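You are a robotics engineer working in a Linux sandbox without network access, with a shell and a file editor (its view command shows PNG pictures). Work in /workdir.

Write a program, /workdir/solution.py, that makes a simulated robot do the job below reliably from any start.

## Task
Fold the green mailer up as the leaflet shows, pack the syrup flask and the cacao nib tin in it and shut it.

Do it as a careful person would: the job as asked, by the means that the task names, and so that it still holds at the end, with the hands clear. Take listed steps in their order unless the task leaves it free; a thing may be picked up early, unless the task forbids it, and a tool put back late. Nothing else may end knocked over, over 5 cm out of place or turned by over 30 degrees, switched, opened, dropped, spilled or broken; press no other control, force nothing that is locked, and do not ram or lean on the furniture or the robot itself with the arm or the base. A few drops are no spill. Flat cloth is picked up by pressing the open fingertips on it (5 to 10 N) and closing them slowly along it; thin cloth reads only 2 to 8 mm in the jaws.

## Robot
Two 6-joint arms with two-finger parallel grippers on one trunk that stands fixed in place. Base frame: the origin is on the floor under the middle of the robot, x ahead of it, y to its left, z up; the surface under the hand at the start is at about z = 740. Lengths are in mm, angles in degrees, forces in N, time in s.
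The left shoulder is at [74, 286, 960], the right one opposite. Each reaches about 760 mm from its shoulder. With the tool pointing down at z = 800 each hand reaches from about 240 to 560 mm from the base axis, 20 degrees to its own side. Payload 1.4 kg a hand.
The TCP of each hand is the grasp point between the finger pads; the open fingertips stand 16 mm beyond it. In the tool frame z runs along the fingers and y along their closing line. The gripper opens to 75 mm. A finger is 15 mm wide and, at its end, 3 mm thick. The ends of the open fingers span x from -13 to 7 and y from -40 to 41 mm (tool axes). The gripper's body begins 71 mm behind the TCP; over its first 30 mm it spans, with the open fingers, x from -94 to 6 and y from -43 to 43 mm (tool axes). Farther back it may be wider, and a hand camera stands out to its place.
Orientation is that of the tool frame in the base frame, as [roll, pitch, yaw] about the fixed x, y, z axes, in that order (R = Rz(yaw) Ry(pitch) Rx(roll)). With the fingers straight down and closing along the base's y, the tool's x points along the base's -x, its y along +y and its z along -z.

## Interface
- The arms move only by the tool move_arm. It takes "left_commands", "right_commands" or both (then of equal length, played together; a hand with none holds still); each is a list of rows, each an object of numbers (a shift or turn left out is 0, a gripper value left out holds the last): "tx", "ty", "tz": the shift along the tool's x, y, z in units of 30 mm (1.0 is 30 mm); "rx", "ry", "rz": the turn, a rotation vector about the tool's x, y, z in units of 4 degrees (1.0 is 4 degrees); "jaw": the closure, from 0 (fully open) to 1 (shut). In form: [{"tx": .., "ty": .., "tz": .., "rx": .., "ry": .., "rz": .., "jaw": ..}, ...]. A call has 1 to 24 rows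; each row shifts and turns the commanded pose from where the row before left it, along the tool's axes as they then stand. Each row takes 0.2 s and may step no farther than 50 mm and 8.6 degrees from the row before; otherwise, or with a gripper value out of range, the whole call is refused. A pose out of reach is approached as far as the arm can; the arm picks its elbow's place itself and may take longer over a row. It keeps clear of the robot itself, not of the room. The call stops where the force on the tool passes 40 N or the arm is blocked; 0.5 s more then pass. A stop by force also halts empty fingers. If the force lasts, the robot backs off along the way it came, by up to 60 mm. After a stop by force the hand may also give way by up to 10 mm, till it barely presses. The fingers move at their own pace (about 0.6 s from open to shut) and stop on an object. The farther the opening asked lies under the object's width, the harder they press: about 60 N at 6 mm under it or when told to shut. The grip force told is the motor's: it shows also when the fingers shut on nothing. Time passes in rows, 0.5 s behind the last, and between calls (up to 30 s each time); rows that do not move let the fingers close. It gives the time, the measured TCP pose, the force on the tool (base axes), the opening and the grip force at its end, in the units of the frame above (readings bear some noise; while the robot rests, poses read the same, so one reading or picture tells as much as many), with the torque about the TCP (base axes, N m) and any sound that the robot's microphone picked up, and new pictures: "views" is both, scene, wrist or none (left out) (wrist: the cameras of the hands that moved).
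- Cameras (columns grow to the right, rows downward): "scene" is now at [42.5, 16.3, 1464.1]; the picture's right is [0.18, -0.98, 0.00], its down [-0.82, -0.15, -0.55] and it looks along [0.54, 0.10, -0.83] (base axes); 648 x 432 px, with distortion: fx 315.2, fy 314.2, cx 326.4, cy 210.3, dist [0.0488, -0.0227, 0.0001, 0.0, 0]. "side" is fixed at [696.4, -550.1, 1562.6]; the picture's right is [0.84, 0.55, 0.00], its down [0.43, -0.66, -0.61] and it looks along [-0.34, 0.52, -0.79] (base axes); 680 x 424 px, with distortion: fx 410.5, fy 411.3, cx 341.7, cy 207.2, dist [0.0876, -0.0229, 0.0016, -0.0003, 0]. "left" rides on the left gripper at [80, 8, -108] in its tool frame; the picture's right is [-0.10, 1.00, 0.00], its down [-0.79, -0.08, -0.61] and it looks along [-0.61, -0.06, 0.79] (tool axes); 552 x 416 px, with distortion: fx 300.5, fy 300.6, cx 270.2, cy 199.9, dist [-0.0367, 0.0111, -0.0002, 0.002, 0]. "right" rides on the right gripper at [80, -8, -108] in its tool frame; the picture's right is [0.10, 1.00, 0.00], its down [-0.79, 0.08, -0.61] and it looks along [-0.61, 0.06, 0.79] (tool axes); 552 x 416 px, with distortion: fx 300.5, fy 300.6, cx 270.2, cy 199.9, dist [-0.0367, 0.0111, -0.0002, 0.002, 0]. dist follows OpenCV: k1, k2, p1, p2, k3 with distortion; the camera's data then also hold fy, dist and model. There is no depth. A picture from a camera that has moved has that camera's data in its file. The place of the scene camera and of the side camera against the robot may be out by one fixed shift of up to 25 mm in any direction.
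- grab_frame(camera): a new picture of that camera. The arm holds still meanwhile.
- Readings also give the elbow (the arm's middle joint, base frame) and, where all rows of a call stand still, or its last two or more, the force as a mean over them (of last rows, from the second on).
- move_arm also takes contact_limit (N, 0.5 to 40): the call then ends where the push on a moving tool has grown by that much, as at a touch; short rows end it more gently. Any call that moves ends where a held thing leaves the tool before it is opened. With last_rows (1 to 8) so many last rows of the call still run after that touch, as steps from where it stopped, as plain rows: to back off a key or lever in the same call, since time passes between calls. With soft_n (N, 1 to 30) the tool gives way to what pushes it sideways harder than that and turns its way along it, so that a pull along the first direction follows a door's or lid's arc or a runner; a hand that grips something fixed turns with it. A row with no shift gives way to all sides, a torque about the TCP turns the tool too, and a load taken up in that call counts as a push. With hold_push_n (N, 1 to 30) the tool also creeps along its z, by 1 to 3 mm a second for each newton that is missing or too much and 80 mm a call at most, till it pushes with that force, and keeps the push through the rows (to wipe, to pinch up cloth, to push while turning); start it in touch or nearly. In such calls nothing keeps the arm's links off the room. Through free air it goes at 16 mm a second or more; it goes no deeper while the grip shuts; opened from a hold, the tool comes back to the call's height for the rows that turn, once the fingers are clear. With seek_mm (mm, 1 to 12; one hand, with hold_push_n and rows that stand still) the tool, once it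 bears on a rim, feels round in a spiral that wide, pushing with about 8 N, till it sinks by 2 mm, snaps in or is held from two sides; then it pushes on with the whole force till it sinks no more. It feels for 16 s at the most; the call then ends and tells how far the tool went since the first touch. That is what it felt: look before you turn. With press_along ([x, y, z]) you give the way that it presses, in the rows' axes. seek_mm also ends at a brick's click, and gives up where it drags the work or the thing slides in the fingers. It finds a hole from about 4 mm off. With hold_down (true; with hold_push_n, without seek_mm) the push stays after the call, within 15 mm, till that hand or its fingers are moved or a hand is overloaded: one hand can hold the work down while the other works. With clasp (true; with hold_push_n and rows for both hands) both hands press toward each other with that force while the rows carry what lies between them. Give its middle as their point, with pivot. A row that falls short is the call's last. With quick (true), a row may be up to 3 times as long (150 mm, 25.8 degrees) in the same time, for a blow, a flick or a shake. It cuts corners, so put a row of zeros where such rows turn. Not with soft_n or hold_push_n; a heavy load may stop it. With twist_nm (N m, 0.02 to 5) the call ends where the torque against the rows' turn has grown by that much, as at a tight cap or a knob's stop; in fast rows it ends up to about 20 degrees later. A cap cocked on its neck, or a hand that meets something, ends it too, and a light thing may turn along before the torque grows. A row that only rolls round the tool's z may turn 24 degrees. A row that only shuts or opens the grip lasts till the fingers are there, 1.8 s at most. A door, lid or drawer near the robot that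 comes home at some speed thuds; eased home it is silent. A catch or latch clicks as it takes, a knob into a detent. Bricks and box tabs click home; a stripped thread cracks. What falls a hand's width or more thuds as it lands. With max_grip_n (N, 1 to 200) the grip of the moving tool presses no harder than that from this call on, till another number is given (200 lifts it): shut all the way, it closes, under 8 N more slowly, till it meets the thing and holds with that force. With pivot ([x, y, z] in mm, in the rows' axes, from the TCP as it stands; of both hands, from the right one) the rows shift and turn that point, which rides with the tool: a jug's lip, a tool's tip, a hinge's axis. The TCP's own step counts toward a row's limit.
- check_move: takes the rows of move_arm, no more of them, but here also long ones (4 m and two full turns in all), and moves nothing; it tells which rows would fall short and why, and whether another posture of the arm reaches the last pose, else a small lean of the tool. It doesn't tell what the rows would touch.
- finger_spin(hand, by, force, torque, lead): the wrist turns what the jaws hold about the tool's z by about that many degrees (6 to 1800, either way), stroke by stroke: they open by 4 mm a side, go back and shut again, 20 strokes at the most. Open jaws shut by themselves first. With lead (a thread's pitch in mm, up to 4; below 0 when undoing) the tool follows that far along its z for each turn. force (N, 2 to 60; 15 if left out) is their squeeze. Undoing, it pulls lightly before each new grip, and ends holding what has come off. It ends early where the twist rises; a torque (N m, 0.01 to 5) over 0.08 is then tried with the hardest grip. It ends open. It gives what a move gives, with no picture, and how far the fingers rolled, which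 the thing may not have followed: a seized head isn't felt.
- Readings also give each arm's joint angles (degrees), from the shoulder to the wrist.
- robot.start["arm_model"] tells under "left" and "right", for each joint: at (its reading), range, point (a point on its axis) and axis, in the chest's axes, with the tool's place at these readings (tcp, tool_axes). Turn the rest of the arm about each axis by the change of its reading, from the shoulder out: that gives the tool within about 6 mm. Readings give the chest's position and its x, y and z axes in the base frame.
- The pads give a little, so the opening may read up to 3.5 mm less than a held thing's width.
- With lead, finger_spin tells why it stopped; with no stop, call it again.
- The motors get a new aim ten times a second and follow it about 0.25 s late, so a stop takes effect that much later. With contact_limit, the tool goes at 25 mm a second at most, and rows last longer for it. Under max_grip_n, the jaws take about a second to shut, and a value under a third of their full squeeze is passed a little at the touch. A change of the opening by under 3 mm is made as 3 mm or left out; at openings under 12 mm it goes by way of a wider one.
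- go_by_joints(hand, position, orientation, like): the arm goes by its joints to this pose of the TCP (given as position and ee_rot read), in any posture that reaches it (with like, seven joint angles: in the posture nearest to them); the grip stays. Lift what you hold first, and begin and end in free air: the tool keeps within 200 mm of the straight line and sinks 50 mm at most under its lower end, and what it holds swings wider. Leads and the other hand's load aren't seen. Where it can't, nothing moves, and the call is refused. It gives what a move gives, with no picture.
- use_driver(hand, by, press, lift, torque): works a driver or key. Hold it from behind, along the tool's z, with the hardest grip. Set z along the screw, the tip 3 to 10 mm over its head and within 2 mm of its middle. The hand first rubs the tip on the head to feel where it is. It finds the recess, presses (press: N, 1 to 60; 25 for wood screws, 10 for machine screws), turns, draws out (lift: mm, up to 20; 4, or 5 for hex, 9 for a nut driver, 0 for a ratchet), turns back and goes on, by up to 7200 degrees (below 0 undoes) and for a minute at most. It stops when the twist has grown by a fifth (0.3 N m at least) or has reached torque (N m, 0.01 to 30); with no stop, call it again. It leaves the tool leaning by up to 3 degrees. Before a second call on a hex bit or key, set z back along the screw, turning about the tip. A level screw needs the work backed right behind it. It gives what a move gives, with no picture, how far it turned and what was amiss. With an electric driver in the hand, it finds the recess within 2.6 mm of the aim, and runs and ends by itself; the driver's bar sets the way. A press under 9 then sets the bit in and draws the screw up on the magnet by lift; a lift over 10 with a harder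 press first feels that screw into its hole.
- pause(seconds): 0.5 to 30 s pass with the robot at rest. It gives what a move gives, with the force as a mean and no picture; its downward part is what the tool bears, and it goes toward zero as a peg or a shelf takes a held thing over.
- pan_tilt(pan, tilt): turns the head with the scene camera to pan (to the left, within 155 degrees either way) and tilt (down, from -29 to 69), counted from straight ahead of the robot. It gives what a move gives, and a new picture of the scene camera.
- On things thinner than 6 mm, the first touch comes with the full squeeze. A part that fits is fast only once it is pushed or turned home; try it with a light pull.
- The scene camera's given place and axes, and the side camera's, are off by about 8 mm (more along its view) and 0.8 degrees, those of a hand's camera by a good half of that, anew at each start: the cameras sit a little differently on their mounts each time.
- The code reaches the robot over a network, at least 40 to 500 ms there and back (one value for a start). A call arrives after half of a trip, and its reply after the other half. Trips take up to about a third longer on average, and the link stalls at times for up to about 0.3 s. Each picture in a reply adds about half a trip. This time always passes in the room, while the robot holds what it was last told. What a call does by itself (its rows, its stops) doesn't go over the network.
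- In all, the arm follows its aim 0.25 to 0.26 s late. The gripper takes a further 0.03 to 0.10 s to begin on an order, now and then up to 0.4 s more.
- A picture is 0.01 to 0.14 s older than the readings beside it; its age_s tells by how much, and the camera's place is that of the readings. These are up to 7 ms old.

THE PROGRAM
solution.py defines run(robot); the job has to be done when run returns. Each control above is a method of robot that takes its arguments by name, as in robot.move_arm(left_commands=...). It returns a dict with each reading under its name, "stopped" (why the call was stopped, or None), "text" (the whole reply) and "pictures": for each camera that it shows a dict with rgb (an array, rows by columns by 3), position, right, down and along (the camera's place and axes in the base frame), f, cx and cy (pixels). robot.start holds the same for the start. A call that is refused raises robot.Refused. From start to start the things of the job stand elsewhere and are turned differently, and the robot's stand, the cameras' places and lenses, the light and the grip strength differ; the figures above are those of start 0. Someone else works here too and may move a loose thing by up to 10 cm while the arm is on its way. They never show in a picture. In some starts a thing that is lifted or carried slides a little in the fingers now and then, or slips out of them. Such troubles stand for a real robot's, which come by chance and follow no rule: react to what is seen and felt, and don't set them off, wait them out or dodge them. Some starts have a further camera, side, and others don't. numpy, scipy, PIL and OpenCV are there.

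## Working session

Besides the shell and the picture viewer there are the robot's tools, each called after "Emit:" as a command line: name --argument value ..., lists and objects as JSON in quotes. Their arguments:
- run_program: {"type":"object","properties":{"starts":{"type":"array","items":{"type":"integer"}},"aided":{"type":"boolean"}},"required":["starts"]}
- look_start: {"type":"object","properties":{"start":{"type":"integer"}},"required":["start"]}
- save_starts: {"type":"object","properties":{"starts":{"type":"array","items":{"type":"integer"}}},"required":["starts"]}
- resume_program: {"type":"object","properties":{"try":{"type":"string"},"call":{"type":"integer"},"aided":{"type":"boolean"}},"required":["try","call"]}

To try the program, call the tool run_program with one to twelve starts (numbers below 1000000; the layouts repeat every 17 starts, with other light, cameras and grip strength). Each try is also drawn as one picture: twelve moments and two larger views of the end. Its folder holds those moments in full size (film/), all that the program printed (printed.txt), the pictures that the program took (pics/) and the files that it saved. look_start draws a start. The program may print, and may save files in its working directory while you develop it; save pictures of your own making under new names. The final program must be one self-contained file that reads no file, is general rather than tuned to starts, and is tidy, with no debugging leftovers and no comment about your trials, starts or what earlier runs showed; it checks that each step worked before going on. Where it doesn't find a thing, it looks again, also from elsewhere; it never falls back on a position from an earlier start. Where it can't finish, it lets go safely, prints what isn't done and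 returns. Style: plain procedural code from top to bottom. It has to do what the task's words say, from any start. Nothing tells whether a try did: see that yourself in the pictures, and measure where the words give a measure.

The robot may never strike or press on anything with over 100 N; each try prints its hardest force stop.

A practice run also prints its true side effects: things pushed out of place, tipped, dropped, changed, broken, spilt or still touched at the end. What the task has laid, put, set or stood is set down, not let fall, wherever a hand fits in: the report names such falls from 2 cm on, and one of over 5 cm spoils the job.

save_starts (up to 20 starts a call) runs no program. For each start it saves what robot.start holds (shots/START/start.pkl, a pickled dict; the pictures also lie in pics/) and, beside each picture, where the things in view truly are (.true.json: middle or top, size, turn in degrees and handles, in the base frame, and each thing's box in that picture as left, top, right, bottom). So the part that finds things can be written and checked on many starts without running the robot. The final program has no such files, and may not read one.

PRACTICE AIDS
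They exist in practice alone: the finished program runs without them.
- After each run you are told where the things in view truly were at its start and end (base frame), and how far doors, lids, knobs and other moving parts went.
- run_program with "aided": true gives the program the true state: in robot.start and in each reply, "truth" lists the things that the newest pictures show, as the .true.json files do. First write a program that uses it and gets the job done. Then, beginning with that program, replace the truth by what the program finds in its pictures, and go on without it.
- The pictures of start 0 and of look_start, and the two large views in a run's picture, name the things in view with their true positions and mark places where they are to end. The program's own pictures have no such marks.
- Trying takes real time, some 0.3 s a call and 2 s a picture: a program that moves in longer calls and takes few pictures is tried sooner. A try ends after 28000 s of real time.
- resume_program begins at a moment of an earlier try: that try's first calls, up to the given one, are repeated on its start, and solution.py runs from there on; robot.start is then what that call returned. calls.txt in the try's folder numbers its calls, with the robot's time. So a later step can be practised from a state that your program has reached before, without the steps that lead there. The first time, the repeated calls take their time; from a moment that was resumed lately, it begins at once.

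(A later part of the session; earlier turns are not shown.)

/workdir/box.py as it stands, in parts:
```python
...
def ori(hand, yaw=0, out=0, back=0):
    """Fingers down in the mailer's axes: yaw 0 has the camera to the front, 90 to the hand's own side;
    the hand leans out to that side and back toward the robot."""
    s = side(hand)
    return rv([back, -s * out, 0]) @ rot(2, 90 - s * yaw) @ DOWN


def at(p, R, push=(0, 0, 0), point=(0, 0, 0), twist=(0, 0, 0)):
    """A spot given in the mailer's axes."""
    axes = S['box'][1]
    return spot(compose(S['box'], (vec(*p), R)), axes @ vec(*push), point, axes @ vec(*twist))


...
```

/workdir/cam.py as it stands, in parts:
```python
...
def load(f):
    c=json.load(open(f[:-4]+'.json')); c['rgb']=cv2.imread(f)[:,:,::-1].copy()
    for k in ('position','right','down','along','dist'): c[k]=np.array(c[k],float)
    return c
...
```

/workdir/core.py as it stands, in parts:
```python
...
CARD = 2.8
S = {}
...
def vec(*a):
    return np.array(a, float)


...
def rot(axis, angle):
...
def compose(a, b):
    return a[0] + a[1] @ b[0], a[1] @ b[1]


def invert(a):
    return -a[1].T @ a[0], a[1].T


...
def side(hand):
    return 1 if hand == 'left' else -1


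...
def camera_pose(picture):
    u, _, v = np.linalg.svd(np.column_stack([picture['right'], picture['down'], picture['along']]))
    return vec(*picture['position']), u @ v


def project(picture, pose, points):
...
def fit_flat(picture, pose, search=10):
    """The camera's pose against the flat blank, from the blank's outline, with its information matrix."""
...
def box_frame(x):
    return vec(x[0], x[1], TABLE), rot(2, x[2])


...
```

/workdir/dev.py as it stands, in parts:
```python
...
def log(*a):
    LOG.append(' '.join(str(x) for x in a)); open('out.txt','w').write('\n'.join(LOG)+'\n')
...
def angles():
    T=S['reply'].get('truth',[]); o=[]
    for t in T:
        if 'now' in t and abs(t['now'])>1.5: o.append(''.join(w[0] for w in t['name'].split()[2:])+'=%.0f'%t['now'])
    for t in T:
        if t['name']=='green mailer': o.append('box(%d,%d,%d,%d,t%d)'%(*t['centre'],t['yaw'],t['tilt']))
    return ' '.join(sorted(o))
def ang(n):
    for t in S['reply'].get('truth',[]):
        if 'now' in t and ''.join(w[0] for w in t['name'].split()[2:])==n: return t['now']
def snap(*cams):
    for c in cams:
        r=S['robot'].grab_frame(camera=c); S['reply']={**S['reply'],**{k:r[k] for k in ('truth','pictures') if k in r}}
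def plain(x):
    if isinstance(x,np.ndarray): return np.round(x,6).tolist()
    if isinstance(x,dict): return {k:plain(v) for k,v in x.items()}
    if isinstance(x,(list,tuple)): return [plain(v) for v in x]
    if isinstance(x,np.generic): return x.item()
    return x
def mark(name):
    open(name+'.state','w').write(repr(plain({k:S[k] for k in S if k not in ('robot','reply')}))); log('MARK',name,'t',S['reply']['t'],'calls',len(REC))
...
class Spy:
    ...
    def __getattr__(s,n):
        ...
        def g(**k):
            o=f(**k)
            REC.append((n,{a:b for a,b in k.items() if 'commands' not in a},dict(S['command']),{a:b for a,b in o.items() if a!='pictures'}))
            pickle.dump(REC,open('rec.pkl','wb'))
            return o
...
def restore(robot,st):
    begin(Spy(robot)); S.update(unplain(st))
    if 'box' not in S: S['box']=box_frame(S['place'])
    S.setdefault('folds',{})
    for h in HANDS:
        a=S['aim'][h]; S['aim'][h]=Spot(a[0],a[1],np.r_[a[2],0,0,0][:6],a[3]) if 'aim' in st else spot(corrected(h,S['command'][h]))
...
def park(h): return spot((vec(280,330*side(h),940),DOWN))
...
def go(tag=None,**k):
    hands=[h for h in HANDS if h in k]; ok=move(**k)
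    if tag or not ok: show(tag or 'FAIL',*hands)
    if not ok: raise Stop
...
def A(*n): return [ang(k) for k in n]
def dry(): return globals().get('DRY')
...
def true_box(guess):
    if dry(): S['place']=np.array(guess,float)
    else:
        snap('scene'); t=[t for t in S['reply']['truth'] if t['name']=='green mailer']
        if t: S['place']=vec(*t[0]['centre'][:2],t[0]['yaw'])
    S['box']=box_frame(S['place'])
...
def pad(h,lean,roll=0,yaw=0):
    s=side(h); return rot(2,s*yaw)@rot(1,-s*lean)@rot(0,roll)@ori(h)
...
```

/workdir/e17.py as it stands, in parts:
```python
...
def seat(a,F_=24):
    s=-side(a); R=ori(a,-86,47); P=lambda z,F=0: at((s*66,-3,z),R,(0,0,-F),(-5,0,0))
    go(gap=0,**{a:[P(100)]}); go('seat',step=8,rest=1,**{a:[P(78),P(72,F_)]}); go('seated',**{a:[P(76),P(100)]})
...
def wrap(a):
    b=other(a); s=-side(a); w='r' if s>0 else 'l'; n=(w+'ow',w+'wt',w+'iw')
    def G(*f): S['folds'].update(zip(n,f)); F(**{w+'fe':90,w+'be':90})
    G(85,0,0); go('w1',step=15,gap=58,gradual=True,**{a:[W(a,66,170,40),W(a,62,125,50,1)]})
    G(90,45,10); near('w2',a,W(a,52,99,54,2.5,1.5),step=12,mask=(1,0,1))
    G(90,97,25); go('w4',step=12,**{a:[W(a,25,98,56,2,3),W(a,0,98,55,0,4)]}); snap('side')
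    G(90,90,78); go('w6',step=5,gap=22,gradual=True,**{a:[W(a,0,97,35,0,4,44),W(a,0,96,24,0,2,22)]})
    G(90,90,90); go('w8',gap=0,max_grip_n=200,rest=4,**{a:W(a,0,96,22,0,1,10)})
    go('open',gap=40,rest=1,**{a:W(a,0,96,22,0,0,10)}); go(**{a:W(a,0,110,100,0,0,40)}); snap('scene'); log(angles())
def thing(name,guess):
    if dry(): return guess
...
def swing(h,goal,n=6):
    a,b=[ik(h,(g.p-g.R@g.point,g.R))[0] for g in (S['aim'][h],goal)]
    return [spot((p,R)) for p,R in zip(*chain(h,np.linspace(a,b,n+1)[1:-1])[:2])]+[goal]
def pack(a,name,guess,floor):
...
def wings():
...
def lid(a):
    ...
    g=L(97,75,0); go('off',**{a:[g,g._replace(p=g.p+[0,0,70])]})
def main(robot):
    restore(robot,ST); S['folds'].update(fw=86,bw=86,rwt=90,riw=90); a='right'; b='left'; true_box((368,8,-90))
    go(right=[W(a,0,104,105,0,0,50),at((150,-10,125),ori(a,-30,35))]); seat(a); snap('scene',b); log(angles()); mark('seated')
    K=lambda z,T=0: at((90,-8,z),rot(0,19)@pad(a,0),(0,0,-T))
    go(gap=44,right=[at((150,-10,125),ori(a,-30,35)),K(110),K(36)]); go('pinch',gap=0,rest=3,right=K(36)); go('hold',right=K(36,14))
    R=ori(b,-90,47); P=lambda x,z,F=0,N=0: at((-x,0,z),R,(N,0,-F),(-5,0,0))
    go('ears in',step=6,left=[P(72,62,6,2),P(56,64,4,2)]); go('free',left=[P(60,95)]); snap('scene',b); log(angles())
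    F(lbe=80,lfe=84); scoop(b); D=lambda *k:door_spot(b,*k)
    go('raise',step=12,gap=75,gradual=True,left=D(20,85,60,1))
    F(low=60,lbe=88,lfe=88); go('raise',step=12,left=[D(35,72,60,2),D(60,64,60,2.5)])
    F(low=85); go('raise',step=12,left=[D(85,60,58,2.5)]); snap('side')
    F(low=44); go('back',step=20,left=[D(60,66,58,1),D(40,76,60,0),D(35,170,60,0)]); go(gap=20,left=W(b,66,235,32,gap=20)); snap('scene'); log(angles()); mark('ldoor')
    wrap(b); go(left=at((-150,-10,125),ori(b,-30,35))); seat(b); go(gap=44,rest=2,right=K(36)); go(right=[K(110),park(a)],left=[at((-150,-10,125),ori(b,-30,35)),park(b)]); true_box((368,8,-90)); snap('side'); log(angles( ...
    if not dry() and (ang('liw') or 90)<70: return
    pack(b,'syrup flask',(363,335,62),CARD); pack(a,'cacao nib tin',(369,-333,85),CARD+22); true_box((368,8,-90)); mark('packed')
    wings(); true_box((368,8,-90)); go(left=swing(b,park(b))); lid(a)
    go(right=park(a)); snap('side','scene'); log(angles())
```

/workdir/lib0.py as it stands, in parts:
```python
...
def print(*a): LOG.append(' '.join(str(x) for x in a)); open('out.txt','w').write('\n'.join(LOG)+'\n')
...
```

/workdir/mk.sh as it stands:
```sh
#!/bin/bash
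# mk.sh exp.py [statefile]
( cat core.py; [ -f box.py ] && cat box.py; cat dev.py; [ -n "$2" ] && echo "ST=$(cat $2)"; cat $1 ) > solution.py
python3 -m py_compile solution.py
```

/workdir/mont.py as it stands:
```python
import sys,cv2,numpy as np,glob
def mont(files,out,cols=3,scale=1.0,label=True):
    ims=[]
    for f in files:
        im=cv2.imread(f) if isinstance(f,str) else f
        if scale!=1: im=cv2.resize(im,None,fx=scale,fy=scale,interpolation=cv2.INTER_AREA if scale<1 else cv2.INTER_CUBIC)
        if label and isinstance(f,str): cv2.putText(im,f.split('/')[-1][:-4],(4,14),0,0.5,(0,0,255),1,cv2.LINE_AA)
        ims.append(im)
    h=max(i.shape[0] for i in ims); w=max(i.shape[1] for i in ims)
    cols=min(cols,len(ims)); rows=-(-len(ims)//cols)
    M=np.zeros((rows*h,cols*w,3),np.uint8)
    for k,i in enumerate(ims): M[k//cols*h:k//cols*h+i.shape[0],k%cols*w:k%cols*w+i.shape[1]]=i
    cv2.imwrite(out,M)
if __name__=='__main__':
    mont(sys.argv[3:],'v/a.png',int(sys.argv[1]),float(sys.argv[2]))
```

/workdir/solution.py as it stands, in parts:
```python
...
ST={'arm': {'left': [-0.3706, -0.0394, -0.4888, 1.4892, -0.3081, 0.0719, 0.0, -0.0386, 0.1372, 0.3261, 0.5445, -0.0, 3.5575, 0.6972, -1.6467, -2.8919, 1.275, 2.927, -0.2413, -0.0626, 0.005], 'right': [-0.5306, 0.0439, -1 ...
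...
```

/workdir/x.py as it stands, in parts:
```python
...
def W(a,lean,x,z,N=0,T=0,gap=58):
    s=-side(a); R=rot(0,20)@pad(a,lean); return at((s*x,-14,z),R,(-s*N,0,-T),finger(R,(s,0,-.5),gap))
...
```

```bash
cd /workdir; cut -c1-260 runs/038_start1/out.txt; ls runs/038_start1/pics | tail -20
```

```text
seat t 312.5 | r [63.8  3.5 75.5] lag [ 2.2 -6.5 -3.5] F [-0.7  2.3 25.8] o 0 | box(368,8,741,-90,t0) fw=85 lbe=68 lfe=77 rbe=90 rfe=90 riw=108 row=90 rwt=70
seated t 314.5 | r [65.7 -2.8 98.1] lag [ 0.3 -0.2  1.9] F [-1.   0.3 -1.3] o 0 | box(368,8,742,-90,t0) lbe=68 lfe=77 rbe=90 rfe=90 riw=109 row=90 rwt=70
box(368,8,742,-90,t0) lbe=68 lfe=77 rbe=90 rfe=90 riw=109 row=90 rwt=70
MARK seated t 314.5 calls 7
pinch t 322.2 | r [90.1 -3.2 38.4] lag [-0.1 -4.8 -2.4] F [0.7 0.5 1.2] o 8 | box(368,8,742,-90,t0) fw=85 lbe=68 lfe=77 rbe=90 rfe=90 riw=112 row=90 rwt=68
hold t 323.4 | r [84.6  2.5 40.6] lag [  5.4 -10.5  -4.6] F [-0.4  3.8 17.1] o 8 | box(368,8,741,-90,t0) fw=85 lbe=68 lfe=77 rbe=90 rfe=90 riw=113 row=90 rwt=67
ears in t 325.6 | l [-56.3  -0.8  62. ] lag [0.3 0.8 2. ] F [-0.8  0.5  2.8] o 30 | box(368,8,741,-90,t0) bw=85 fw=84 lbe=78 lfe=97 rbe=90 rfe=90 riw=113 row=90 rwt=67
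free t 326.8 | l [-60.7  -1.   92. ] lag [0.7 1.  3. ] F [-0.2  2.3 -0.7] o 30 | box(368,8,741,-90,t0) bw=85 fw=84 lbe=78 lfe=84 rbe=90 rfe=90 riw=113 row=90 rwt=67
box(368,8,741,-90,t0) bw=85 fw=84 lbe=78 lfe=84 rbe=90 rfe=90 riw=113 row=90 rwt=67
down t 332.9 | l [-242.9   -6.6    0.4] lag [-0.1  1.6 -0.4] F [-0.5  0.   7.7] o 39 | box(368,8,742,-90,t0) bw=85 fw=84 lbe=78 rbe=90 rfe=90 riw=113 row=90 rwt=67
lift t 335.5 | l [-234.2   -7.2   14.7] lag [-0.8  2.2  1.6] F [-2.9  0.  -0.2] o 40 | box(368,8,742,-90,t0) bw=85 fw=84 lbe=78 liw=2 low=4 lwt=2 rbe=90 rfe=90 riw=113 row=90 rwt=67
off t 337.9 | l [-245.9   -5.3    0.7] lag [1.9 0.3 0.7] F [-2.7 -0.5  6.8] o 39 | box(368,8,742,-90,t0) bw=85 fw=84 rbe=90 rfe=90 riw=113 row=90 rwt=67
scoop t 340.8 | l [-210.9   -6.1    4.6] lag [-4.1  1.1 -2.3] F [0.1 0.3 0. ] o 40 | box(368,7,742,-90,t0) bw=85 fw=84 lbe=78 liw=3 low=6 lwt=3 rbe=90 rfe=90 riw=113 row=90 rwt=67
raise t 342.5 | l [-176.4   -6.4   29.1] lag [2.8 1.4 0.1] F [-1.1 -0.7 -0.5] o 75 | box(368,7,742,-90,t0) fw=84 lbe=78 lfe=84 liw=6 low=16 lwt=7 rbe=90 rfe=90 riw=113 row=90 rwt=67
raise t 344.6 | l [-123.7   -4.4   58.3] lag [-2.7 -0.6 -2.2] F [-3.  -0.8 -1.5] o 75 | box(368,7,742,-90,t0) fw=84 lbe=85 lfe=84 low=62 rbe=90 rfe=90 riw=113 row=90 rwt=67
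raise t 346.0 | l [-96.1  -4.5  65. ] lag [-3.7 -0.5 -3.9] F [-1.9  1.3 -1.2] o 75 | box(368,7,742,-90,t0) fw=84 lbe=89 lfe=89 low=87 rbe=90 rfe=90 riw=113 row=90 rwt=67
back t 349.1 | l [-232.1   -6.3   99.4] lag [-1.2  1.3 -1.6] F [ 1.8 -2.6  0.8] o 75 | box(368,7,742,-90,t0) bw=85 fw=84 rbe=90 rfe=90 riw=113 row=90 rwt=67
box(368,7,742,-90,t0) bw=85 fw=84 low=41 rbe=90 rfe=90 riw=113 row=90 rwt=67
MARK ldoor t 350.5 calls 26
w1 t 353.7 | l [-123.3  -13.8   52.3] lag [-1.7 -0.2 -2.3] F [-1.5 -0.3  0.5] o 58 | box(368,7,742,-90,t0) fw=84 lbe=89 lfe=89 liw=2 low=87 lwt=3 rbe=90 rfe=90 riw=113 row=90 rwt=67
w2 t 356.1 l [-96.8 -17.8  54.3] bias [2.7 0.  2.7] F [-3.1  1.8  0.5] o58 | box(368,7,742,-90,t0) fw=84 lbe=93 lfe=92 liw=10 low=91 lwt=41 rbe=90 rfe=90 riw=113 row=90 rwt=67
w4 t 358.5 | l [-99.7 -25.2  49.4] lag [ 1.7 11.2  5.6] F [-1.4 -2.8  1.9] o 58 | box(368,7,741,-90,t0) fw=84 lbe=90 lfe=90 liw=27 low=90 lwt=91 rbe=90 rfe=90 riw=113 row=90 rwt=67
w6 t 361.4 | l [-93.9 -18.7  30.1] lag [-2.1  4.7 -6.1] F [ 0.6 -1.1  7.8] o 22 | box(368,7,741,-90,t0) fw=84 lbe=90 lfe=90 liw=73 low=90 lwt=90 rbe=90 rfe=90 riw=113 row=90 rwt=67
w8 t 363.7 | l [-93.7 -19.2  29.7] lag [-2.3  5.2 -7.7] F [ 0.9 -1.7  7.8] o 9 | box(369,6,741,-90,t0) fw=84 lbe=90 lfe=90 liw=112 low=90 lwt=68 rbe=90 rfe=90 riw=113 row=90 rwt=67
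open t 364.9 | l [-91.3 -15.6  26.5] lag [-4.7  1.6 -4.5] F [-0.7 -1.   1.8] o 41 | box(369,6,741,-90,t0) fw=84 lbe=89 lfe=89 liw=90 low=88 lwt=70 rbe=90 rfe=90 riw=113 row=90 rwt=67
box(369,6,741,-90,t0) fw=84 lbe=82 lfe=84 liw=60 low=51 lwt=51 rbe=90 rfe=90 riw=113 row=90 rwt=67
seat t 375.1 | l [-64.2  -3.   74.5] lag [-1.8 -0.  -2.5] F [ 3.7  0.7 23.5] o 0 | box(369,6,741,-90,t0) fw=84 lbe=87 lfe=88 liw=79 low=52 lwt=39 rbe=90 rfe=90 riw=113 row=90 rwt=67
seated t 376.9 | l [-64.1  -5.2  98. ] lag [-1.9  2.2  2. ] F [ 0.1  0.3 -1. ] o 0 | box(369,6,742,-90,t0) fw=84 lbe=82 lfe=84 liw=60 low=51 lwt=47 rbe=90 rfe=90 riw=113 row=90 rwt=67
box(367,-3,741,-89,t0) lbe=78 lfe=84 liw=59 low=51 lwt=47 rbe=88 rfe=88 riw=65 row=85 rwt=52
MARK box t 383.2 calls 44
214_scene.json
214_scene.png
215_left.json
215_left.png
221_scene.json
221_scene.png
222_left.json
222_left.png
232_side.json
232_side.png
235_scene.json
235_scene.png
240_side.json
240_side.png
245_scene.json
245_scene.png
252_scene.json
252_scene.png
253_side.json
253_side.png
```

View /workdir/runs/038_start1/film.png

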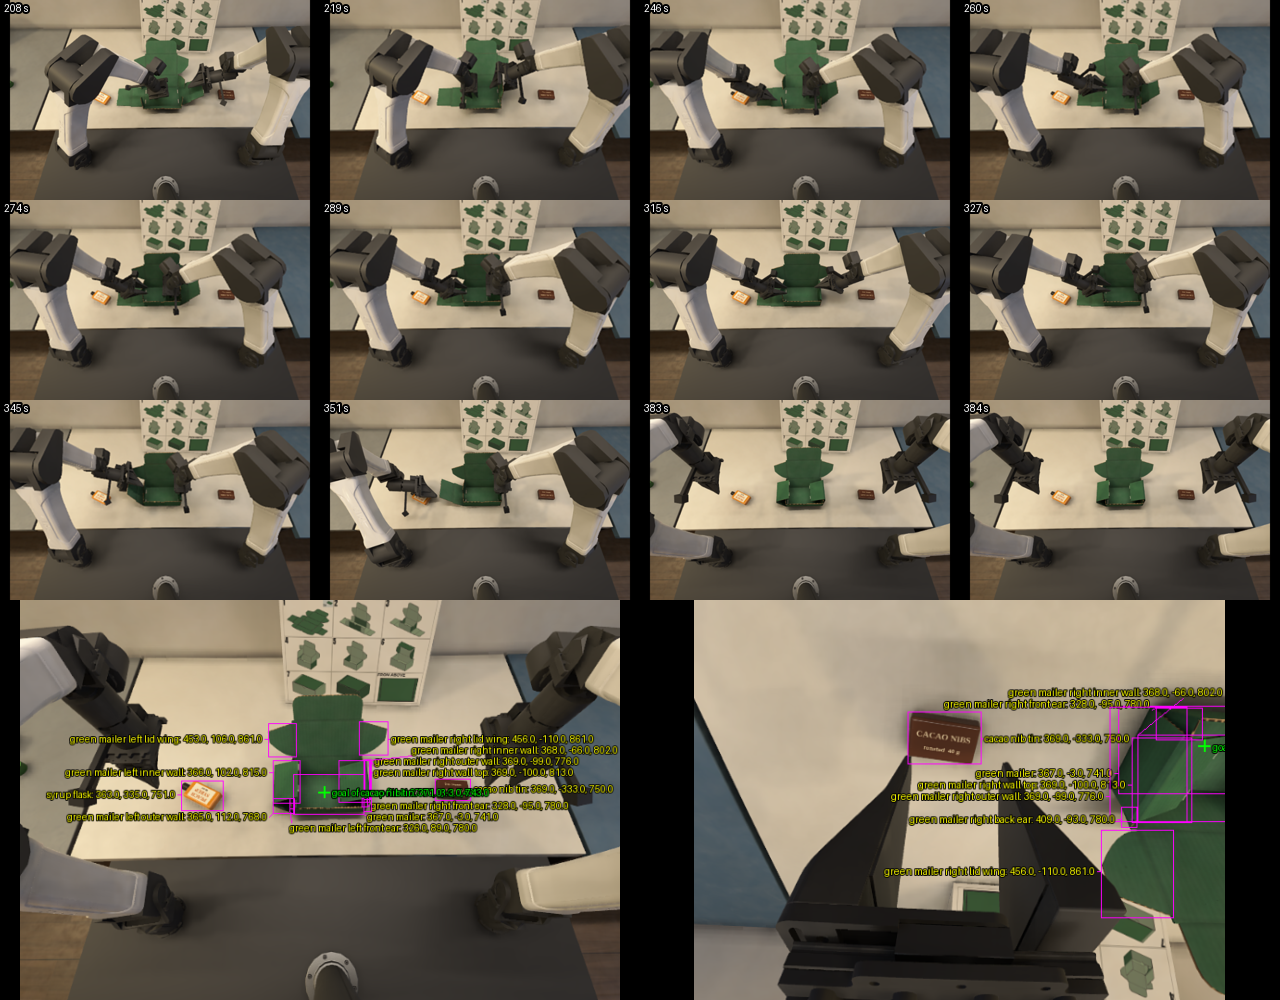

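```bash
cd /workdir; cat > t.py <<'E'
import pickle,numpy as np
for run in ('037','038'):
    R=pickle.load(open(f'runs/{run}_start1/rec.pkl','rb'))
    last=None
    for i,(n,k,c,o) in enumerate(R):
        T={''.join(w[0] for w in t['name'].split()[2:]):t.get('now') for t in o.get('truth',[]) if 'now' in t}
        for w in 'rl':
            if all(T.get(w+x) is not None for x in ('ow','wt','iw')) and T[w+'iw']>40:
                a,b,c_=[T[w+x] for x in ('ow','wt','iw')]; r=np.radians(np.cumsum([a,b,c_])); L=[69.1,6.7,69.7]
                x=93.2+np.cos(r)@L; z=1.4+np.sin(r)@L
                key=(w,round(a,1),round(b,1),round(c_,1))
                if run=='038' and w=='r' and 12<i<len(R)-5: continue
                if key!=last: print(run,i,o.get('t'),key,'tip x %.1f z %.1f'%(x,z),[T.get(w+e) for e in('fe','be')],T.get('fw'),T.get('bw'),o.get('right_opening' if w=='r' else 'left_opening'),[l for l in o.get('text','').split('\n') if 'sound' in l or 'click' in l]); last=key
E
python3 t.py; python3 -c "
import json;T=json.load(open('shots/1/pics/000_scene.true.json')) if 0 else None
import glob;print(glob.glob('shots/1/*')[:5],glob.glob('runs/038_start1/pics/*png'))"
```

```text
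037 54 291.3 ('r', 90.3, 97.0, 42.5) tip x 41.2 z 16.4 [89.9, 89.9] 85.3 85.7 44.6 []
037 57 293.8 ('r', 89.9, 93.4, 69.0) tip x 65.4 z 3.7 [89.5, 89.5] 85.3 85.7 23.8 []
037 58 296.0 ('r', 89.4, 87.3, 78.0) tip x 68.8 z 3.7 [89.4, 89.4] 85.3 85.6 20.8 []
037 59 None ('r', 89.4, 87.2, 78.2) tip x 69.0 z 3.6 [89.4, 89.4] 85.3 85.6 None []
037 60 None ('r', 89.5, 87.0, 78.4) tip x 69.0 z 3.6 [89.4, 89.4] 85.3 85.7 None []
037 61 299.5 ('r', 89.9, 70.0, 110.1) tip x 87.0 z 3.1 [89.5, 89.5] 85.3 85.9 8.2 []
037 64 301.9 ('r', 89.9, 69.4, 109.3) tip x 85.4 z 3.2 [89.5, 89.5] 85.4 86.0 49.8 []
038 0 None ('r', 89.9, 69.4, 109.3) tip x 85.4 z 3.2 [89.5, 89.5] 85.4 86.0 None []
038 1 306.3 ('r', 89.9, 69.4, 109.2) tip x 85.2 z 3.2 [None, None] 85.4 86.0 49.8 []
038 3 312.5 ('r', 89.8, 70.1, 108.5) tip x 85.2 z 3.1 [89.5, 89.5] 85.4 None 0.0 []
038 4 314.5 ('r', 89.8, 69.6, 108.9) tip x 85.1 z 3.2 [89.5, 89.5] None None 0.0 []
038 5 None ('r', 89.8, 69.5, 108.9) tip x 85.0 z 3.2 [89.5, 89.5] None None None []
038 7 320.2 ('r', 89.8, 69.5, 108.7) tip x 84.7 z 3.2 [89.5, 89.5] 85.4 None 44.2 []
038 8 322.2 ('r', 90.3, 67.6, 112.4) tip x 87.0 z 3.3 [89.8, 89.8] 85.4 None 8.2 []
038 9 323.4 ('r', 90.1, 67.4, 112.6) tip x 87.0 z 3.4 [89.7, 89.7] 85.4 None 8.2 []
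038 31 361.4 ('l', 90.1, 90.2, 73.1) tip x 66.5 z 3.7 [89.7, 89.7] 84.2 None 22.1 []
038 32 363.7 ('l', 90.0, 68.5, 111.5) tip x 87.0 z 3.3 [89.5, 89.5] 84.2 None 8.6 []
038 33 364.9 ('l', 88.5, 69.6, 89.7) tip x 62.5 z 8.4 [89.3, 89.3] 84.2 None 40.6 []
038 34 366.3 ('l', 51.0, 50.7, 59.5) tip x 69.3 z 84.1 [83.7, 82.2] 84.1 None 40.6 []
038 38 375.1 ('l', 51.7, 38.9, 79.0) tip x 67.4 z 74.9 [88.3, 86.6] 84.0 None 0.0 []
038 39 376.9 ('r', 90.1, 66.9, 113.0) tip x 86.9 z 3.4 [89.6, 89.6] 84.0 None 8.2 []
038 39 376.9 ('l', 50.9, 47.3, 59.5) tip x 71.3 z 88.1 [83.6, 82.2] 84.0 None 0.0 []
038 40 378.7 ('r', 88.6, 66.5, 84.0) tip x 53.0 z 13.5 [89.2, 89.2] 80.0 None 44.2 []
038 40 378.7 ('l', 50.8, 47.3, 59.4) tip x 71.5 z 88.3 [83.5, 78.7] 80.0 None 0.0 []
038 41 383.2 ('r', 85.2, 52.4, 65.1) tip x 29.7 z 47.9 [88.0, 88.0] None None 44.2 []
038 41 383.2 ('l', 50.6, 47.3, 59.3) tip x 71.9 z 88.4 [83.5, 78.3] None None 0.0 []
038 42 None ('r', 85.2, 52.4, 65.1) tip x 29.7 z 47.9 [88.0, 88.0] None None None []
038 42 None ('l', 50.6, 47.3, 59.3) tip x 71.9 z 88.4 [83.5, 78.3] None None None []
038 43 None ('r', 85.2, 52.4, 65.1) tip x 29.7 z 47.9 [88.0, 88.0] None None None []
038 43 None ('l', 50.6, 47.3, 59.3) tip x 71.9 z 88.4 [83.5, 78.3] None None None []
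['shots/1/start.pkl', 'shots/1/pics'] ['runs/038_start1/pics/245_scene.png', 'runs/038_start1/pics/240_side.png', 'runs/038_start1/pics/215_left.png', 'runs/038_start1/pics/214_scene.png', 'runs/038_start1/pics/221_scene.png', 'runs/038_start1/pics/235_scene.png', 'runs/038_start1/pics/222_left.png', 'runs/038_start1/pics/209_scene.png', 'runs/038_start1/pics/253_side.png', 'runs/038_start1/pics/252_scene.png', 'runs/038_start1/pics/232_side.png', 'runs/038_start1/pics/208_left.png']
```

```bash
cd /workdir; cat crop.py; python3 - <<'E'
import cv2,numpy as np
from mont import mont
ims=[cv2.imread(f'runs/038_start1/pics/{n}.png')[...,::-1] for n in ('215_left','222_left')]
ims=[cv2.resize(np.uint8(255*(i/255.)**.6),None,fx=1.3,fy=1.3,interpolation=cv2.INTER_CUBIC) for i in ims]
mont(ims,'v/a.png',2)
E
ls runs/008_start1/pics | head -40; ls runs/037_start1/pics | grep png | tail -14
```

```text
"""crop.py run scale cols names... : side/scene pictures cropped round the box"""
import sys,json,cv2,numpy as np,glob
from mont import mont
run,half,cols=sys.argv[1],int(sys.argv[2]),int(sys.argv[3]); out=[]
for n in sys.argv[4:]:
    f=glob.glob('runs/%s_*/pics/%03d_*.png'%(run,int(n)))[0]; im=cv2.imread(f); g=(im[...,1]>1.15*im[...,2].astype(float))&(im[...,1]>1.15*im[...,0].astype(float))&(im[...,1]>35)
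    if 'side' in f or 'scene' in f:
        k,l,st,c=cv2.connectedComponentsWithStats(cv2.dilate(np.uint8(g),np.ones((3,3)))); u,v=c[1+np.argmax(st[1:,4])].astype(int)
        u=min(max(u,half),im.shape[1]-half); v=min(max(v,half),im.shape[0]-half)
        im=im[v-half:v+half,u-half:u+half]
    im=cv2.resize(im,(420,420) if im.shape[0]==im.shape[1] else (420,316),interpolation=cv2.INTER_CUBIC); im=np.uint8(255*(im/255.)**.7)
    im=cv2.copyMakeBorder(im,0,420-im.shape[0],0,0,0); cv2.putText(im,n,(4,16),0,.6,(0,0,255)); out.append(im)
mont(out,'v/a.png',cols)
000_left.json
000_left.png
000_right.json
000_right.png
000_scene.json
000_scene.png
000_side.json
000_side.png
002_scene.json
002_scene.png
003_left.json
003_left.png
004_left.json
004_left.png
006_left.json
006_left.png
007_left.json
007_left.png
008_left.json
008_left.png
010_left.json
010_left.png
013_right.json
013_right.png
014_right.json
014_right.png
016_right.json
016_right.png
017_right.json
017_right.png
018_right.json
018_right.png
020_right.json
020_right.png
023_scene.json
023_scene.png
181_scene.png
184_scene.png
187_side.png
189_side.png
191_side.png
192_left.png
194_side.png
195_left.png
199_side.png
200_left.png
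202_side.png
203_left.png
205_side.png
206_left.png
```

View /workdir/v/a.png

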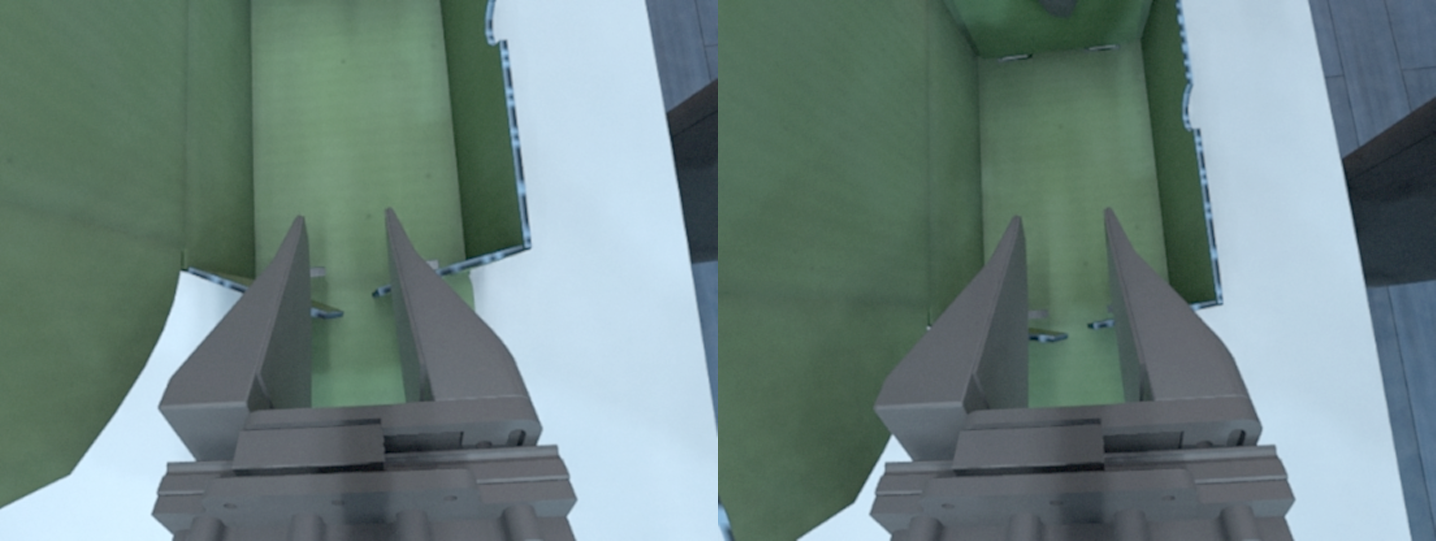

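```bash
cd /workdir; cat cam.py | head -30; cat > t.py <<'E'
import json,glob,cv2,numpy as np,pickle
from core import *
from mont import mont
out=[]
B=box_frame(vec(377,31,-87))
for f in sorted(glob.glob('runs/008_start1/pics/0[0-2]*_[lr]*.png'))[2:]:
    j=json.load(open(f[:-3]+'json')); pic=dict(j,rgb=cv2.imread(f)[...,::-1].copy())
    if 'f' not in pic: pic['f']=pic['fx']
    fit=fit_flat(pic,compose(invert(B),camera_pose(pic)))
    if not fit: continue
    pose=fit['pose']
    for s in (1,-1):
        X,Y=np.meshgrid(np.arange(78,100,.125),np.arange(50,-50,-.25)); P=np.stack([s*X,Y,0*X+3.0],-1); uv=project(pic,pose,P)
        if uv.min()<0 or uv[...,0].max()>552 or uv[...,1].max()>416: continue
        im=cv2.remap(pic['rgb'],np.float32(uv[...,0]),np.float32(uv[...,1]),cv2.INTER_CUBIC); im=np.uint8(255*(im/255.)**.7)
        if (im[...,1]>1.05*im[...,0]).mean()<.7: continue
        for x in (85,87,90,93.2): im[:12,int((x-78)*8)]=im[195:205,int((x-78)*8)]=(255,0,0)
        cv2.putText(im,'%d %d %d'%(s*pose[0][0],pose[0][1],pose[0][2]),(2,395),0,.45,(255,255,0)); out.append(im)
print(len(out)); mont(out[:16],'v/a.png',8)
E
python3 t.py
```

```text
import json,cv2,numpy as np
def load(f):
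    c=json.load(open(f[:-4]+'.json')); c['rgb']=cv2.imread(f)[:,:,::-1].copy()
    for k in ('position','right','down','along','dist'): c[k]=np.array(c[k],float)
    return c
def campose(c):
    R=np.column_stack([c['right'],c['down'],c['along']]); u,_,v=np.linalg.svd(R); return np.array(c['position'],float),u@v
def project(c,X,pose=None):
    p,R=pose or campose(c); Y=(np.asarray(X,float)-p)@R
    x=Y[...,0]/Y[...,2]; y=Y[...,1]/Y[...,2]; k1,k2,p1,p2,k3=c['dist']; r=np.minimum(x*x+y*y,2.5)
    g=1+k1*r+k2*r*r+k3*r**3
    return np.stack([c['f']*(x*g+2*p1*x*y+p2*(r+2*x*x))+c['cx'],c['fy']*(y*g+p1*(r+2*y*y)+2*p2*x*y)+c['cy']],-1)
def rect(c,T,x0,x1,y0,y1,s,pose=None,z=0):
    X,Y=np.meshgrid(np.arange(x0,x1,1/s),np.arange(y1,y0,-1/s))
    W=T[0]+np.stack([X,Y,X*0+z],-1)@T[1].T
    uv=project(c,W,pose).astype(np.float32)
    return cv2.remap(c['rgb'],uv[...,0],uv[...,1],cv2.INTER_CUBIC)[:,:,::-1].copy()
16
```

View /workdir/v/a.png

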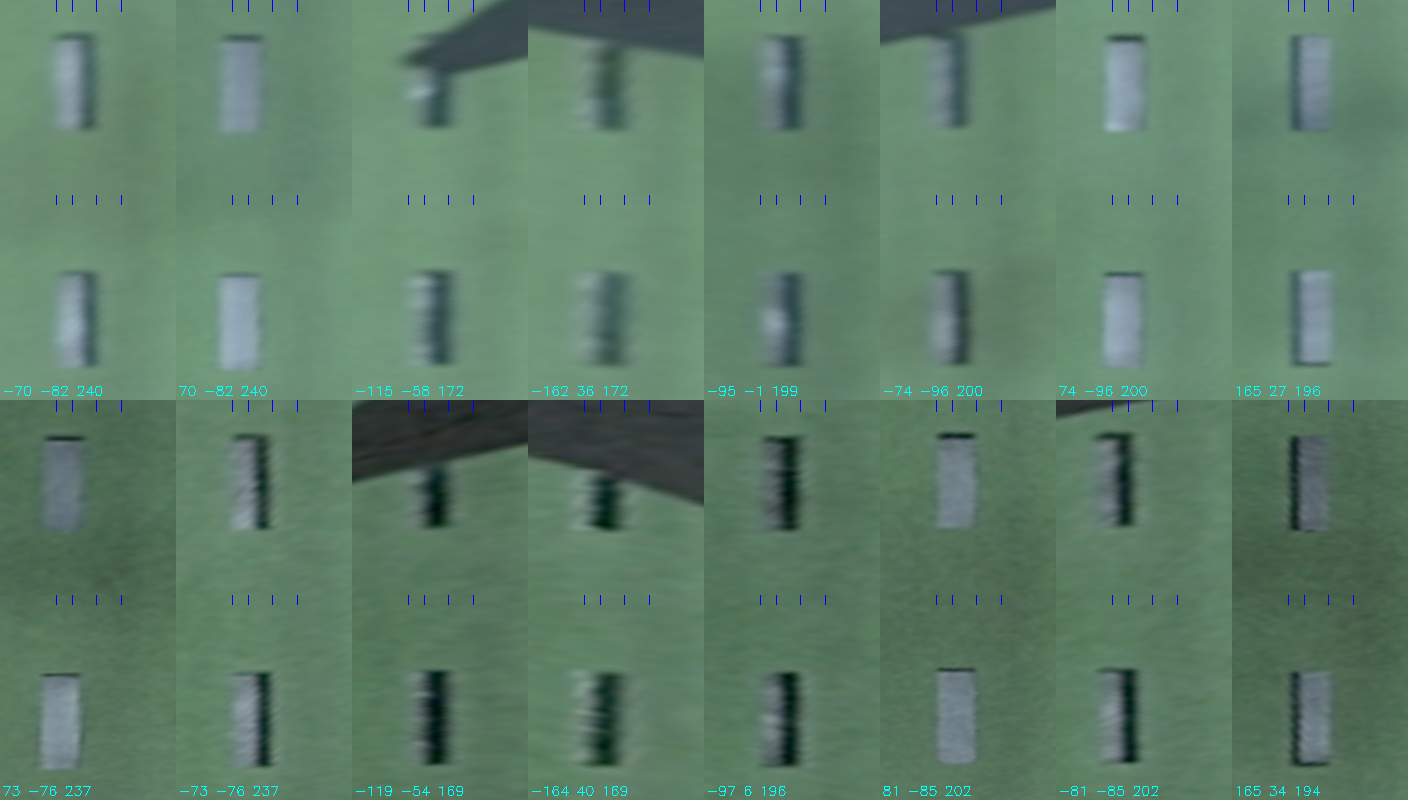

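```bash
cd /workdir; sed -n '186,196p' runs/038_start1/calls.txt; python3 - <<'E'
s=open('dev.py').read()
s=s.replace("dict(S['command']),{a:b for a,b in o.items() if a!='pictures'}))","dict(S['command']),{a:b for a,b in o.items() if a!='pictures'},repr(plain({k:S[k] for k in S if k not in ('robot','reply')}))))")
s=s.replace("o.append(''.join(w[0] for w in t['name'].split()[2:])+'=%.0f'%t['now'])","o.append(''.join(w[0] for w in t['name'].split()[2:])+'=%.0f'%t['now']) if S.setdefault('seen',{}).get(t['name'],0)!=round(t['now']) else 0; S['seen'][t['name']]=round(t['now'])")
open('dev.py','w').write(s)
s=open('e17.py').read()
a=s.index('def main('); 
s=s[:a]+'''def tab(a):
    w=a[0]; f=A(w+'ow',w+'wt',w+'iw')
    if dry() or None in f: return f
    r=np.radians(np.cumsum(f)); L=[69.1,6.7,69.7]; return f,'x %.1f z %.1f'%(93.2+np.cos(r)@L,1.4+np.sin(r)@L)
def K(a,z,T=0,lean=0,N=0): s=-side(a); return at((s*90,-8,z),rot(0,19)@pad(a,lean),(s*N,0,-T))
def slide(a,z,lean):
    go('down',step=8,**{a:K(a,z,18,lean)}); log('   ',tab(a))
    for n in (20,13,9,6,4):
        go('ease %d'%n,gap=0,max_grip_n=n,rest=4,**{a:K(a,z,18,lean)}); log('   ',tab(a),S['reply'][a+'_grasp_force'])
        if not dry() and (ang(a[0]+'wt') or 0)>80: break
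    return dry() or (ang(a[0]+'wt') or 0)>73
def main(robot):
    restore(robot,ST); S['folds'].update(fw=86,bw=86,rwt=90,riw=90); a='right'; b='left'; true_box((368,8,-90))
    ok=slide(a,34,-3); mark('slid')
    go('grip',gap=0,max_grip_n=200,rest=3,right=K(a,20,12)); log('   ',tab(a))
    wrap(b); ok2=slide(b,24,0); mark('slid2')
    go('open',gap=30,max_grip_n=200,rest=2,left=K(b,15,4)); log('   ',tab(b))
    go('open',gap=30,max_grip_n=200,rest=2,right=K(a,15,4)); log('   ',tab(a))
    if not dry() and min(ang('liw') or 0,ang('riw') or 0)<80: return
    go(left=[K(b,105),at((-150,-10,125),ori(b,-30,35))],right=[K(a,105),at((150,-10,125),ori(a,-30,35))]); true_box((368,8,-90))
    seat(b); log('   ',tab(b)); go(left=[at((-150,-10,125),ori(b,-30,35)),park(b)]); seat(a); log('   ',tab(a)); go(right=[at((150,-10,125),ori(a,-30,35)),park(a)])
    true_box((368,8,-90)); snap('side'); log(angles()); mark('box')
    if not dry() and min(ang('liw') or 90,ang('riw') or 90)<80: return
    pack(b,'syrup flask',(363,335,62),CARD); pack(a,'cacao nib tin',(369,-333,85),CARD+22); true_box((368,8,-90)); mark('packed')
    wings(); true_box((368,8,-90)); go(left=swing(b,park(b))); lid(a)
    go(right=park(a)); snap('side','scene'); log(angles())
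'''
s=s.replace("""    go('open',gap=40,rest=1,**{a:W(a,0,96,22,0,0,10)}); go(**{a:W(a,0,110,100,0,0,40)}); snap('scene'); log(angles())\n""","")
open('e18.py','w').write(s)
E
cat steps.py e18.py > x.py; ./mk.sh x.py runs/038_start1/ldoor.state; python3 dry.py 2>&1 | grep -E 'plate|hands|ik |Error|line' | cut -c1-130 | head -40
```

```text
186 344.6 s move_arm
187 346.0 s move_arm
188 346.3 s grab_frame
189 349.1 s move_arm
190 350.5 s move_arm
191 350.8 s grab_frame
192 353.7 s move_arm
193 355.1 s move_arm
194 356.1 s move_arm
195 358.5 s move_arm
196 358.8 s grab_frame
1 t1 r 1 | plate 11.9 cam  r 0 | boxr -6.4 f-1.1 row 0
2 t3 r 5 | plate 11.9 cam  r 0 | boxr -6.4 f-1.1 row 0
3 t5 r 5 | plate 11.9 cam  r 0 | boxr -6.4 f-1.1 row 0
4 t6 r 5 | plate 11.9 cam  r 0 | boxr -6.4 f-1.1 row 0
5 t8 r 5 | plate 11.9 cam  r 0 | boxr -6.4 f-1.1 row 0
6 t10 r 5 | plate 11.9 cam  r 0 | boxr -6.4 f-1.1 row 0
7 t12 r 4 | plate 21.5 cam  r 0 | boxr -4.9 f+1.1 riw 0
10 t18 l 8 | hands 13.3 j5 j5 7 | cmd 29.5 j5 j5 7 | plate 38.5 cam  l 5 | boxl 3.6 f+1.1 low 7 | boxr -4.9 f+1.1 riw 7
11 t21 l 8 | hands 11.6 j5 j5 1 | cmd 26.5 j5 j5 3 | plate 38.6 cam  l 3 | boxl 1.4 f+1.1 low 7 | boxr -4.9 f+1.1 riw 7
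12 t22 l 5 | hands 31.4 j5 j5 0 | boxl -5.9 f-1.1 liw 4 | boxr -4.9 f+1.1 riw 4
13 t24 l 4 | hands 30.1 j5 j5 2 | plate 20.2 cam  l 3 | boxl -5.6 f-1.2 liw 0 | boxr -4.9 f+1.1 riw 0
14 t26 l 5 | hands 30.1 j5 j5 0 | plate 20.2 cam  l 0 | boxl -4.9 f-1.1 liw 0 | boxr -4.9 f+1.1 riw 0
15 t28 l 5 | hands 30.1 j5 j5 0 | plate 20.2 cam  l 0 | boxl -4.9 f-1.1 liw 0 | boxr -4.9 f+1.1 riw 0
16 t29 l 5 | hands 30.1 j5 j5 0 | plate 20.2 cam  l 0 | boxl -4.9 f-1.1 liw 0 | boxr -4.9 f+1.1 riw 0
17 t31 l 5 | hands 30.1 j5 j5 0 | plate 20.2 cam  l 0 | boxl -4.9 f-1.1 liw 0 | boxr -4.9 f+1.1 riw 0
18 t33 l 5 | hands 30.1 j5 j5 0 | plate 20.2 cam  l 0 | boxl -4.9 f-1.1 liw 0 | boxr -4.9 f+1.1 riw 0
19 t35 l 4 | hands 29.6 j5 j5 1 | plate 32.6 cam  l 0 | boxl 7.7 j5 tf 1 | boxr -4.9 f+1.1 riw 0
20 t36 r 3 | hands 29.9 j5 j5 0 | cmd 28.1 j5 j5 0 | plate 38.4 cam  r 0 | boxl 7.7 j5 tf 0 | boxr 8.4 f+1.3 l 0
21 t39 lr 11 | hands 29.9 j5 j5 0 | cmd 21.6 j5 j5 2 | boxl 5.0 body tf 4 | boxr 5.0 body tf 4
26 t53 r 9 | ik 9 r [ 15  23 130   6  44 109] 8
27 t57 r 14 | ik 9 r [ 15  26 131   2  44 109] 1 | boxr 0.3 f-1.1 rwt 13
28 t59 r 6 | ik 9 r [ 15  33 136   8  61 109] 0 | boxr 1.1 f-1.1 rwt 0
66 t145 r 13 | ik 5 r [ 40  18 164 -82  79 -81] 12 | plate 36.6 j4  r 12 | boxr -1.4 f+1.1 tf 12
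76 t164 r 7 | plate 29.4 f+1.4  r 6 | boxr 14.6 f-1.1 l 6
```

Emit:
resume_program --try "runs/038_start1" --call 191 --aided true

```text
start 1: the program ran to its end; ended at 395 s after 25 calls; force stops 0; side effects: kit box left side is still touched; kit box left inner is still touched; picture: runs/039_start1/film.png
truly, at the start (base frame, mm): green mailer middle [377.0, 31.0, 741.0], turned -87.0 degrees; syrup flask middle [363.0, 335.0, 751.0], turned 62.0 degrees; green mailer inside top [381.0, 31.0, 743.0], turned -87.0 degrees; cacao nib tin middle [369.0, -333.0, 750.0], turned 85.0 degrees; green mailer left outer wall middle [370.0, 159.0, 741.0], turned to -0.0 degrees (shut 90.0, open 0.0); green mailer left wall top middle [368.0, 197.0, 741.0], turned to 0.0 degrees (shut 90.0, open 0.0); green mailer right front ear middle [294.0, -89.0, 741.0], turned to -0.0 degrees (shut 90.0, open 0.0); green mailer left inner wall middle [366.0, 234.0, 741.0], turned to 0.0 degrees (shut 90.0, open 0.0); green mailer right outer wall middle [384.0, -97.0, 741.0], turned to -0.0 degrees (shut 90.0, open 0.0); green mailer right wall top middle [386.0, -134.0, 741.0], turned to 0.0 degrees (shut 90.0, open 0.0); green mailer left front ear middle [281.0, 141.0, 741.0], turned to -0.0 degrees (shut 90.0, open 0.0); green mailer right inner wall middle [388.0, -172.0, 741.0], turned to 0.0 degrees (shut 90.0, open 0.0); green mailer left back ear middle [460.0, 151.0, 741.0], turned to 0.0 degrees (shut 90.0, open 0.0); green mailer front wall middle [287.0, 26.0, 741.0], turned to 0.0 degrees (shut 90.0, open 0.0); green mailer right back ear middle [473.0, -79.0, 741.0], turned to 0.0 degrees (shut 90.0, open 0.0); green mailer back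 wall middle [468.0, 36.0, 741.0], turned to -0.0 degrees (shut 90.0, open 0.0)
truly, at the end (base frame, mm): green mailer middle [455.0, 146.0, 827.0], turned 18.0 degrees; syrup flask middle [363.0, 335.0, 751.0], turned 62.0 degrees; green mailer inside top [455.0, 149.0, 823.0], turned 18.0 degrees; cacao nib tin middle [369.0, -333.0, 750.0], turned 85.0 degrees; green mailer left front ear middle [358.0, 144.0, 857.0], turned to 89.6 degrees (shut 90.0, open 0.0); green mailer left inner wall middle [361.0, 154.0, 825.0], turned to 112.6 degrees (shut 90.0, open 0.0); green mailer left outer wall middle [356.0, 149.0, 824.0], turned to 90.1 degrees (shut 90.0, open 0.0); green mailer left wall top middle [347.0, 184.0, 830.0], turned to 67.3 degrees (shut 90.0, open 0.0); green mailer left back ear middle [360.0, 157.0, 791.0], turned to 89.6 degrees (shut 90.0, open 0.0); green mailer front wall middle [442.0, 167.0, 890.0], turned to 86.6 degrees (shut 90.0, open 0.0); green mailer back wall middle [446.0, 190.0, 775.0], turned to 86.5 degrees (shut 90.0, open 0.0); green mailer left lid wing middle [316.0, 240.0, 775.0], turned to 0.9 degrees (shut 90.0, open 0.0); green mailer lid middle [417.0, 274.0, 785.0], turned to -1.0 degrees (shut 90.0, open 0.0); green mailer right inner wall middle [525.0, 207.0, 842.0], turned to 99.8 degrees (shut 90.0, open 0.0); green mailer right outer wall middle [532.0, 208.0, 842.0], turned to 89.7 degrees (shut 90.0, open 0.0); green mailer right back ear middle [530.0, 213.0, 809.0], turned to 89.5 degrees (shut 90.0, open 0.0)
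truly, parts that move: green mailer left outer wall turns from 90 (shut) to 0 (open) degrees: -0 at the start, -0.1 to 90.4 on the way, 90.1 at the end; green mailer left wall top turns from 90 (shut) to 0 (open) degrees: 0 at the start, 0 to 99.2 on the way, 67.3 at the end; green mailer right front ear turns from 90 (shut) to 0 (open) degrees: -0 at the start, -0 to 90 on the way, 89.5 at the end; green mailer left inner wall turns from 90 (shut) to 0 (open) degrees: 0 at the start, 0 to 112.6 on the way, 112.6 at the end; green mailer right outer wall turns from 90 (shut) to 0 (open) degrees: -0 at the start, -0 to 90.3 on the way, 89.7 at the end; green mailer right wall top turns from 90 (shut) to 0 (open) degrees: 0 at the start, 0 to 79.7 on the way, 79.5 at the end; green mailer left front ear turns from 90 (shut) to 0 (open) degrees: -0 at the start, -0 to 97.2 on the way, 89.6 at the end; green mailer right inner wall turns from 90 (shut) to 0 (open) degrees: 0 at the start, 0 to 112.9 on the way, 99.8 at the end
```

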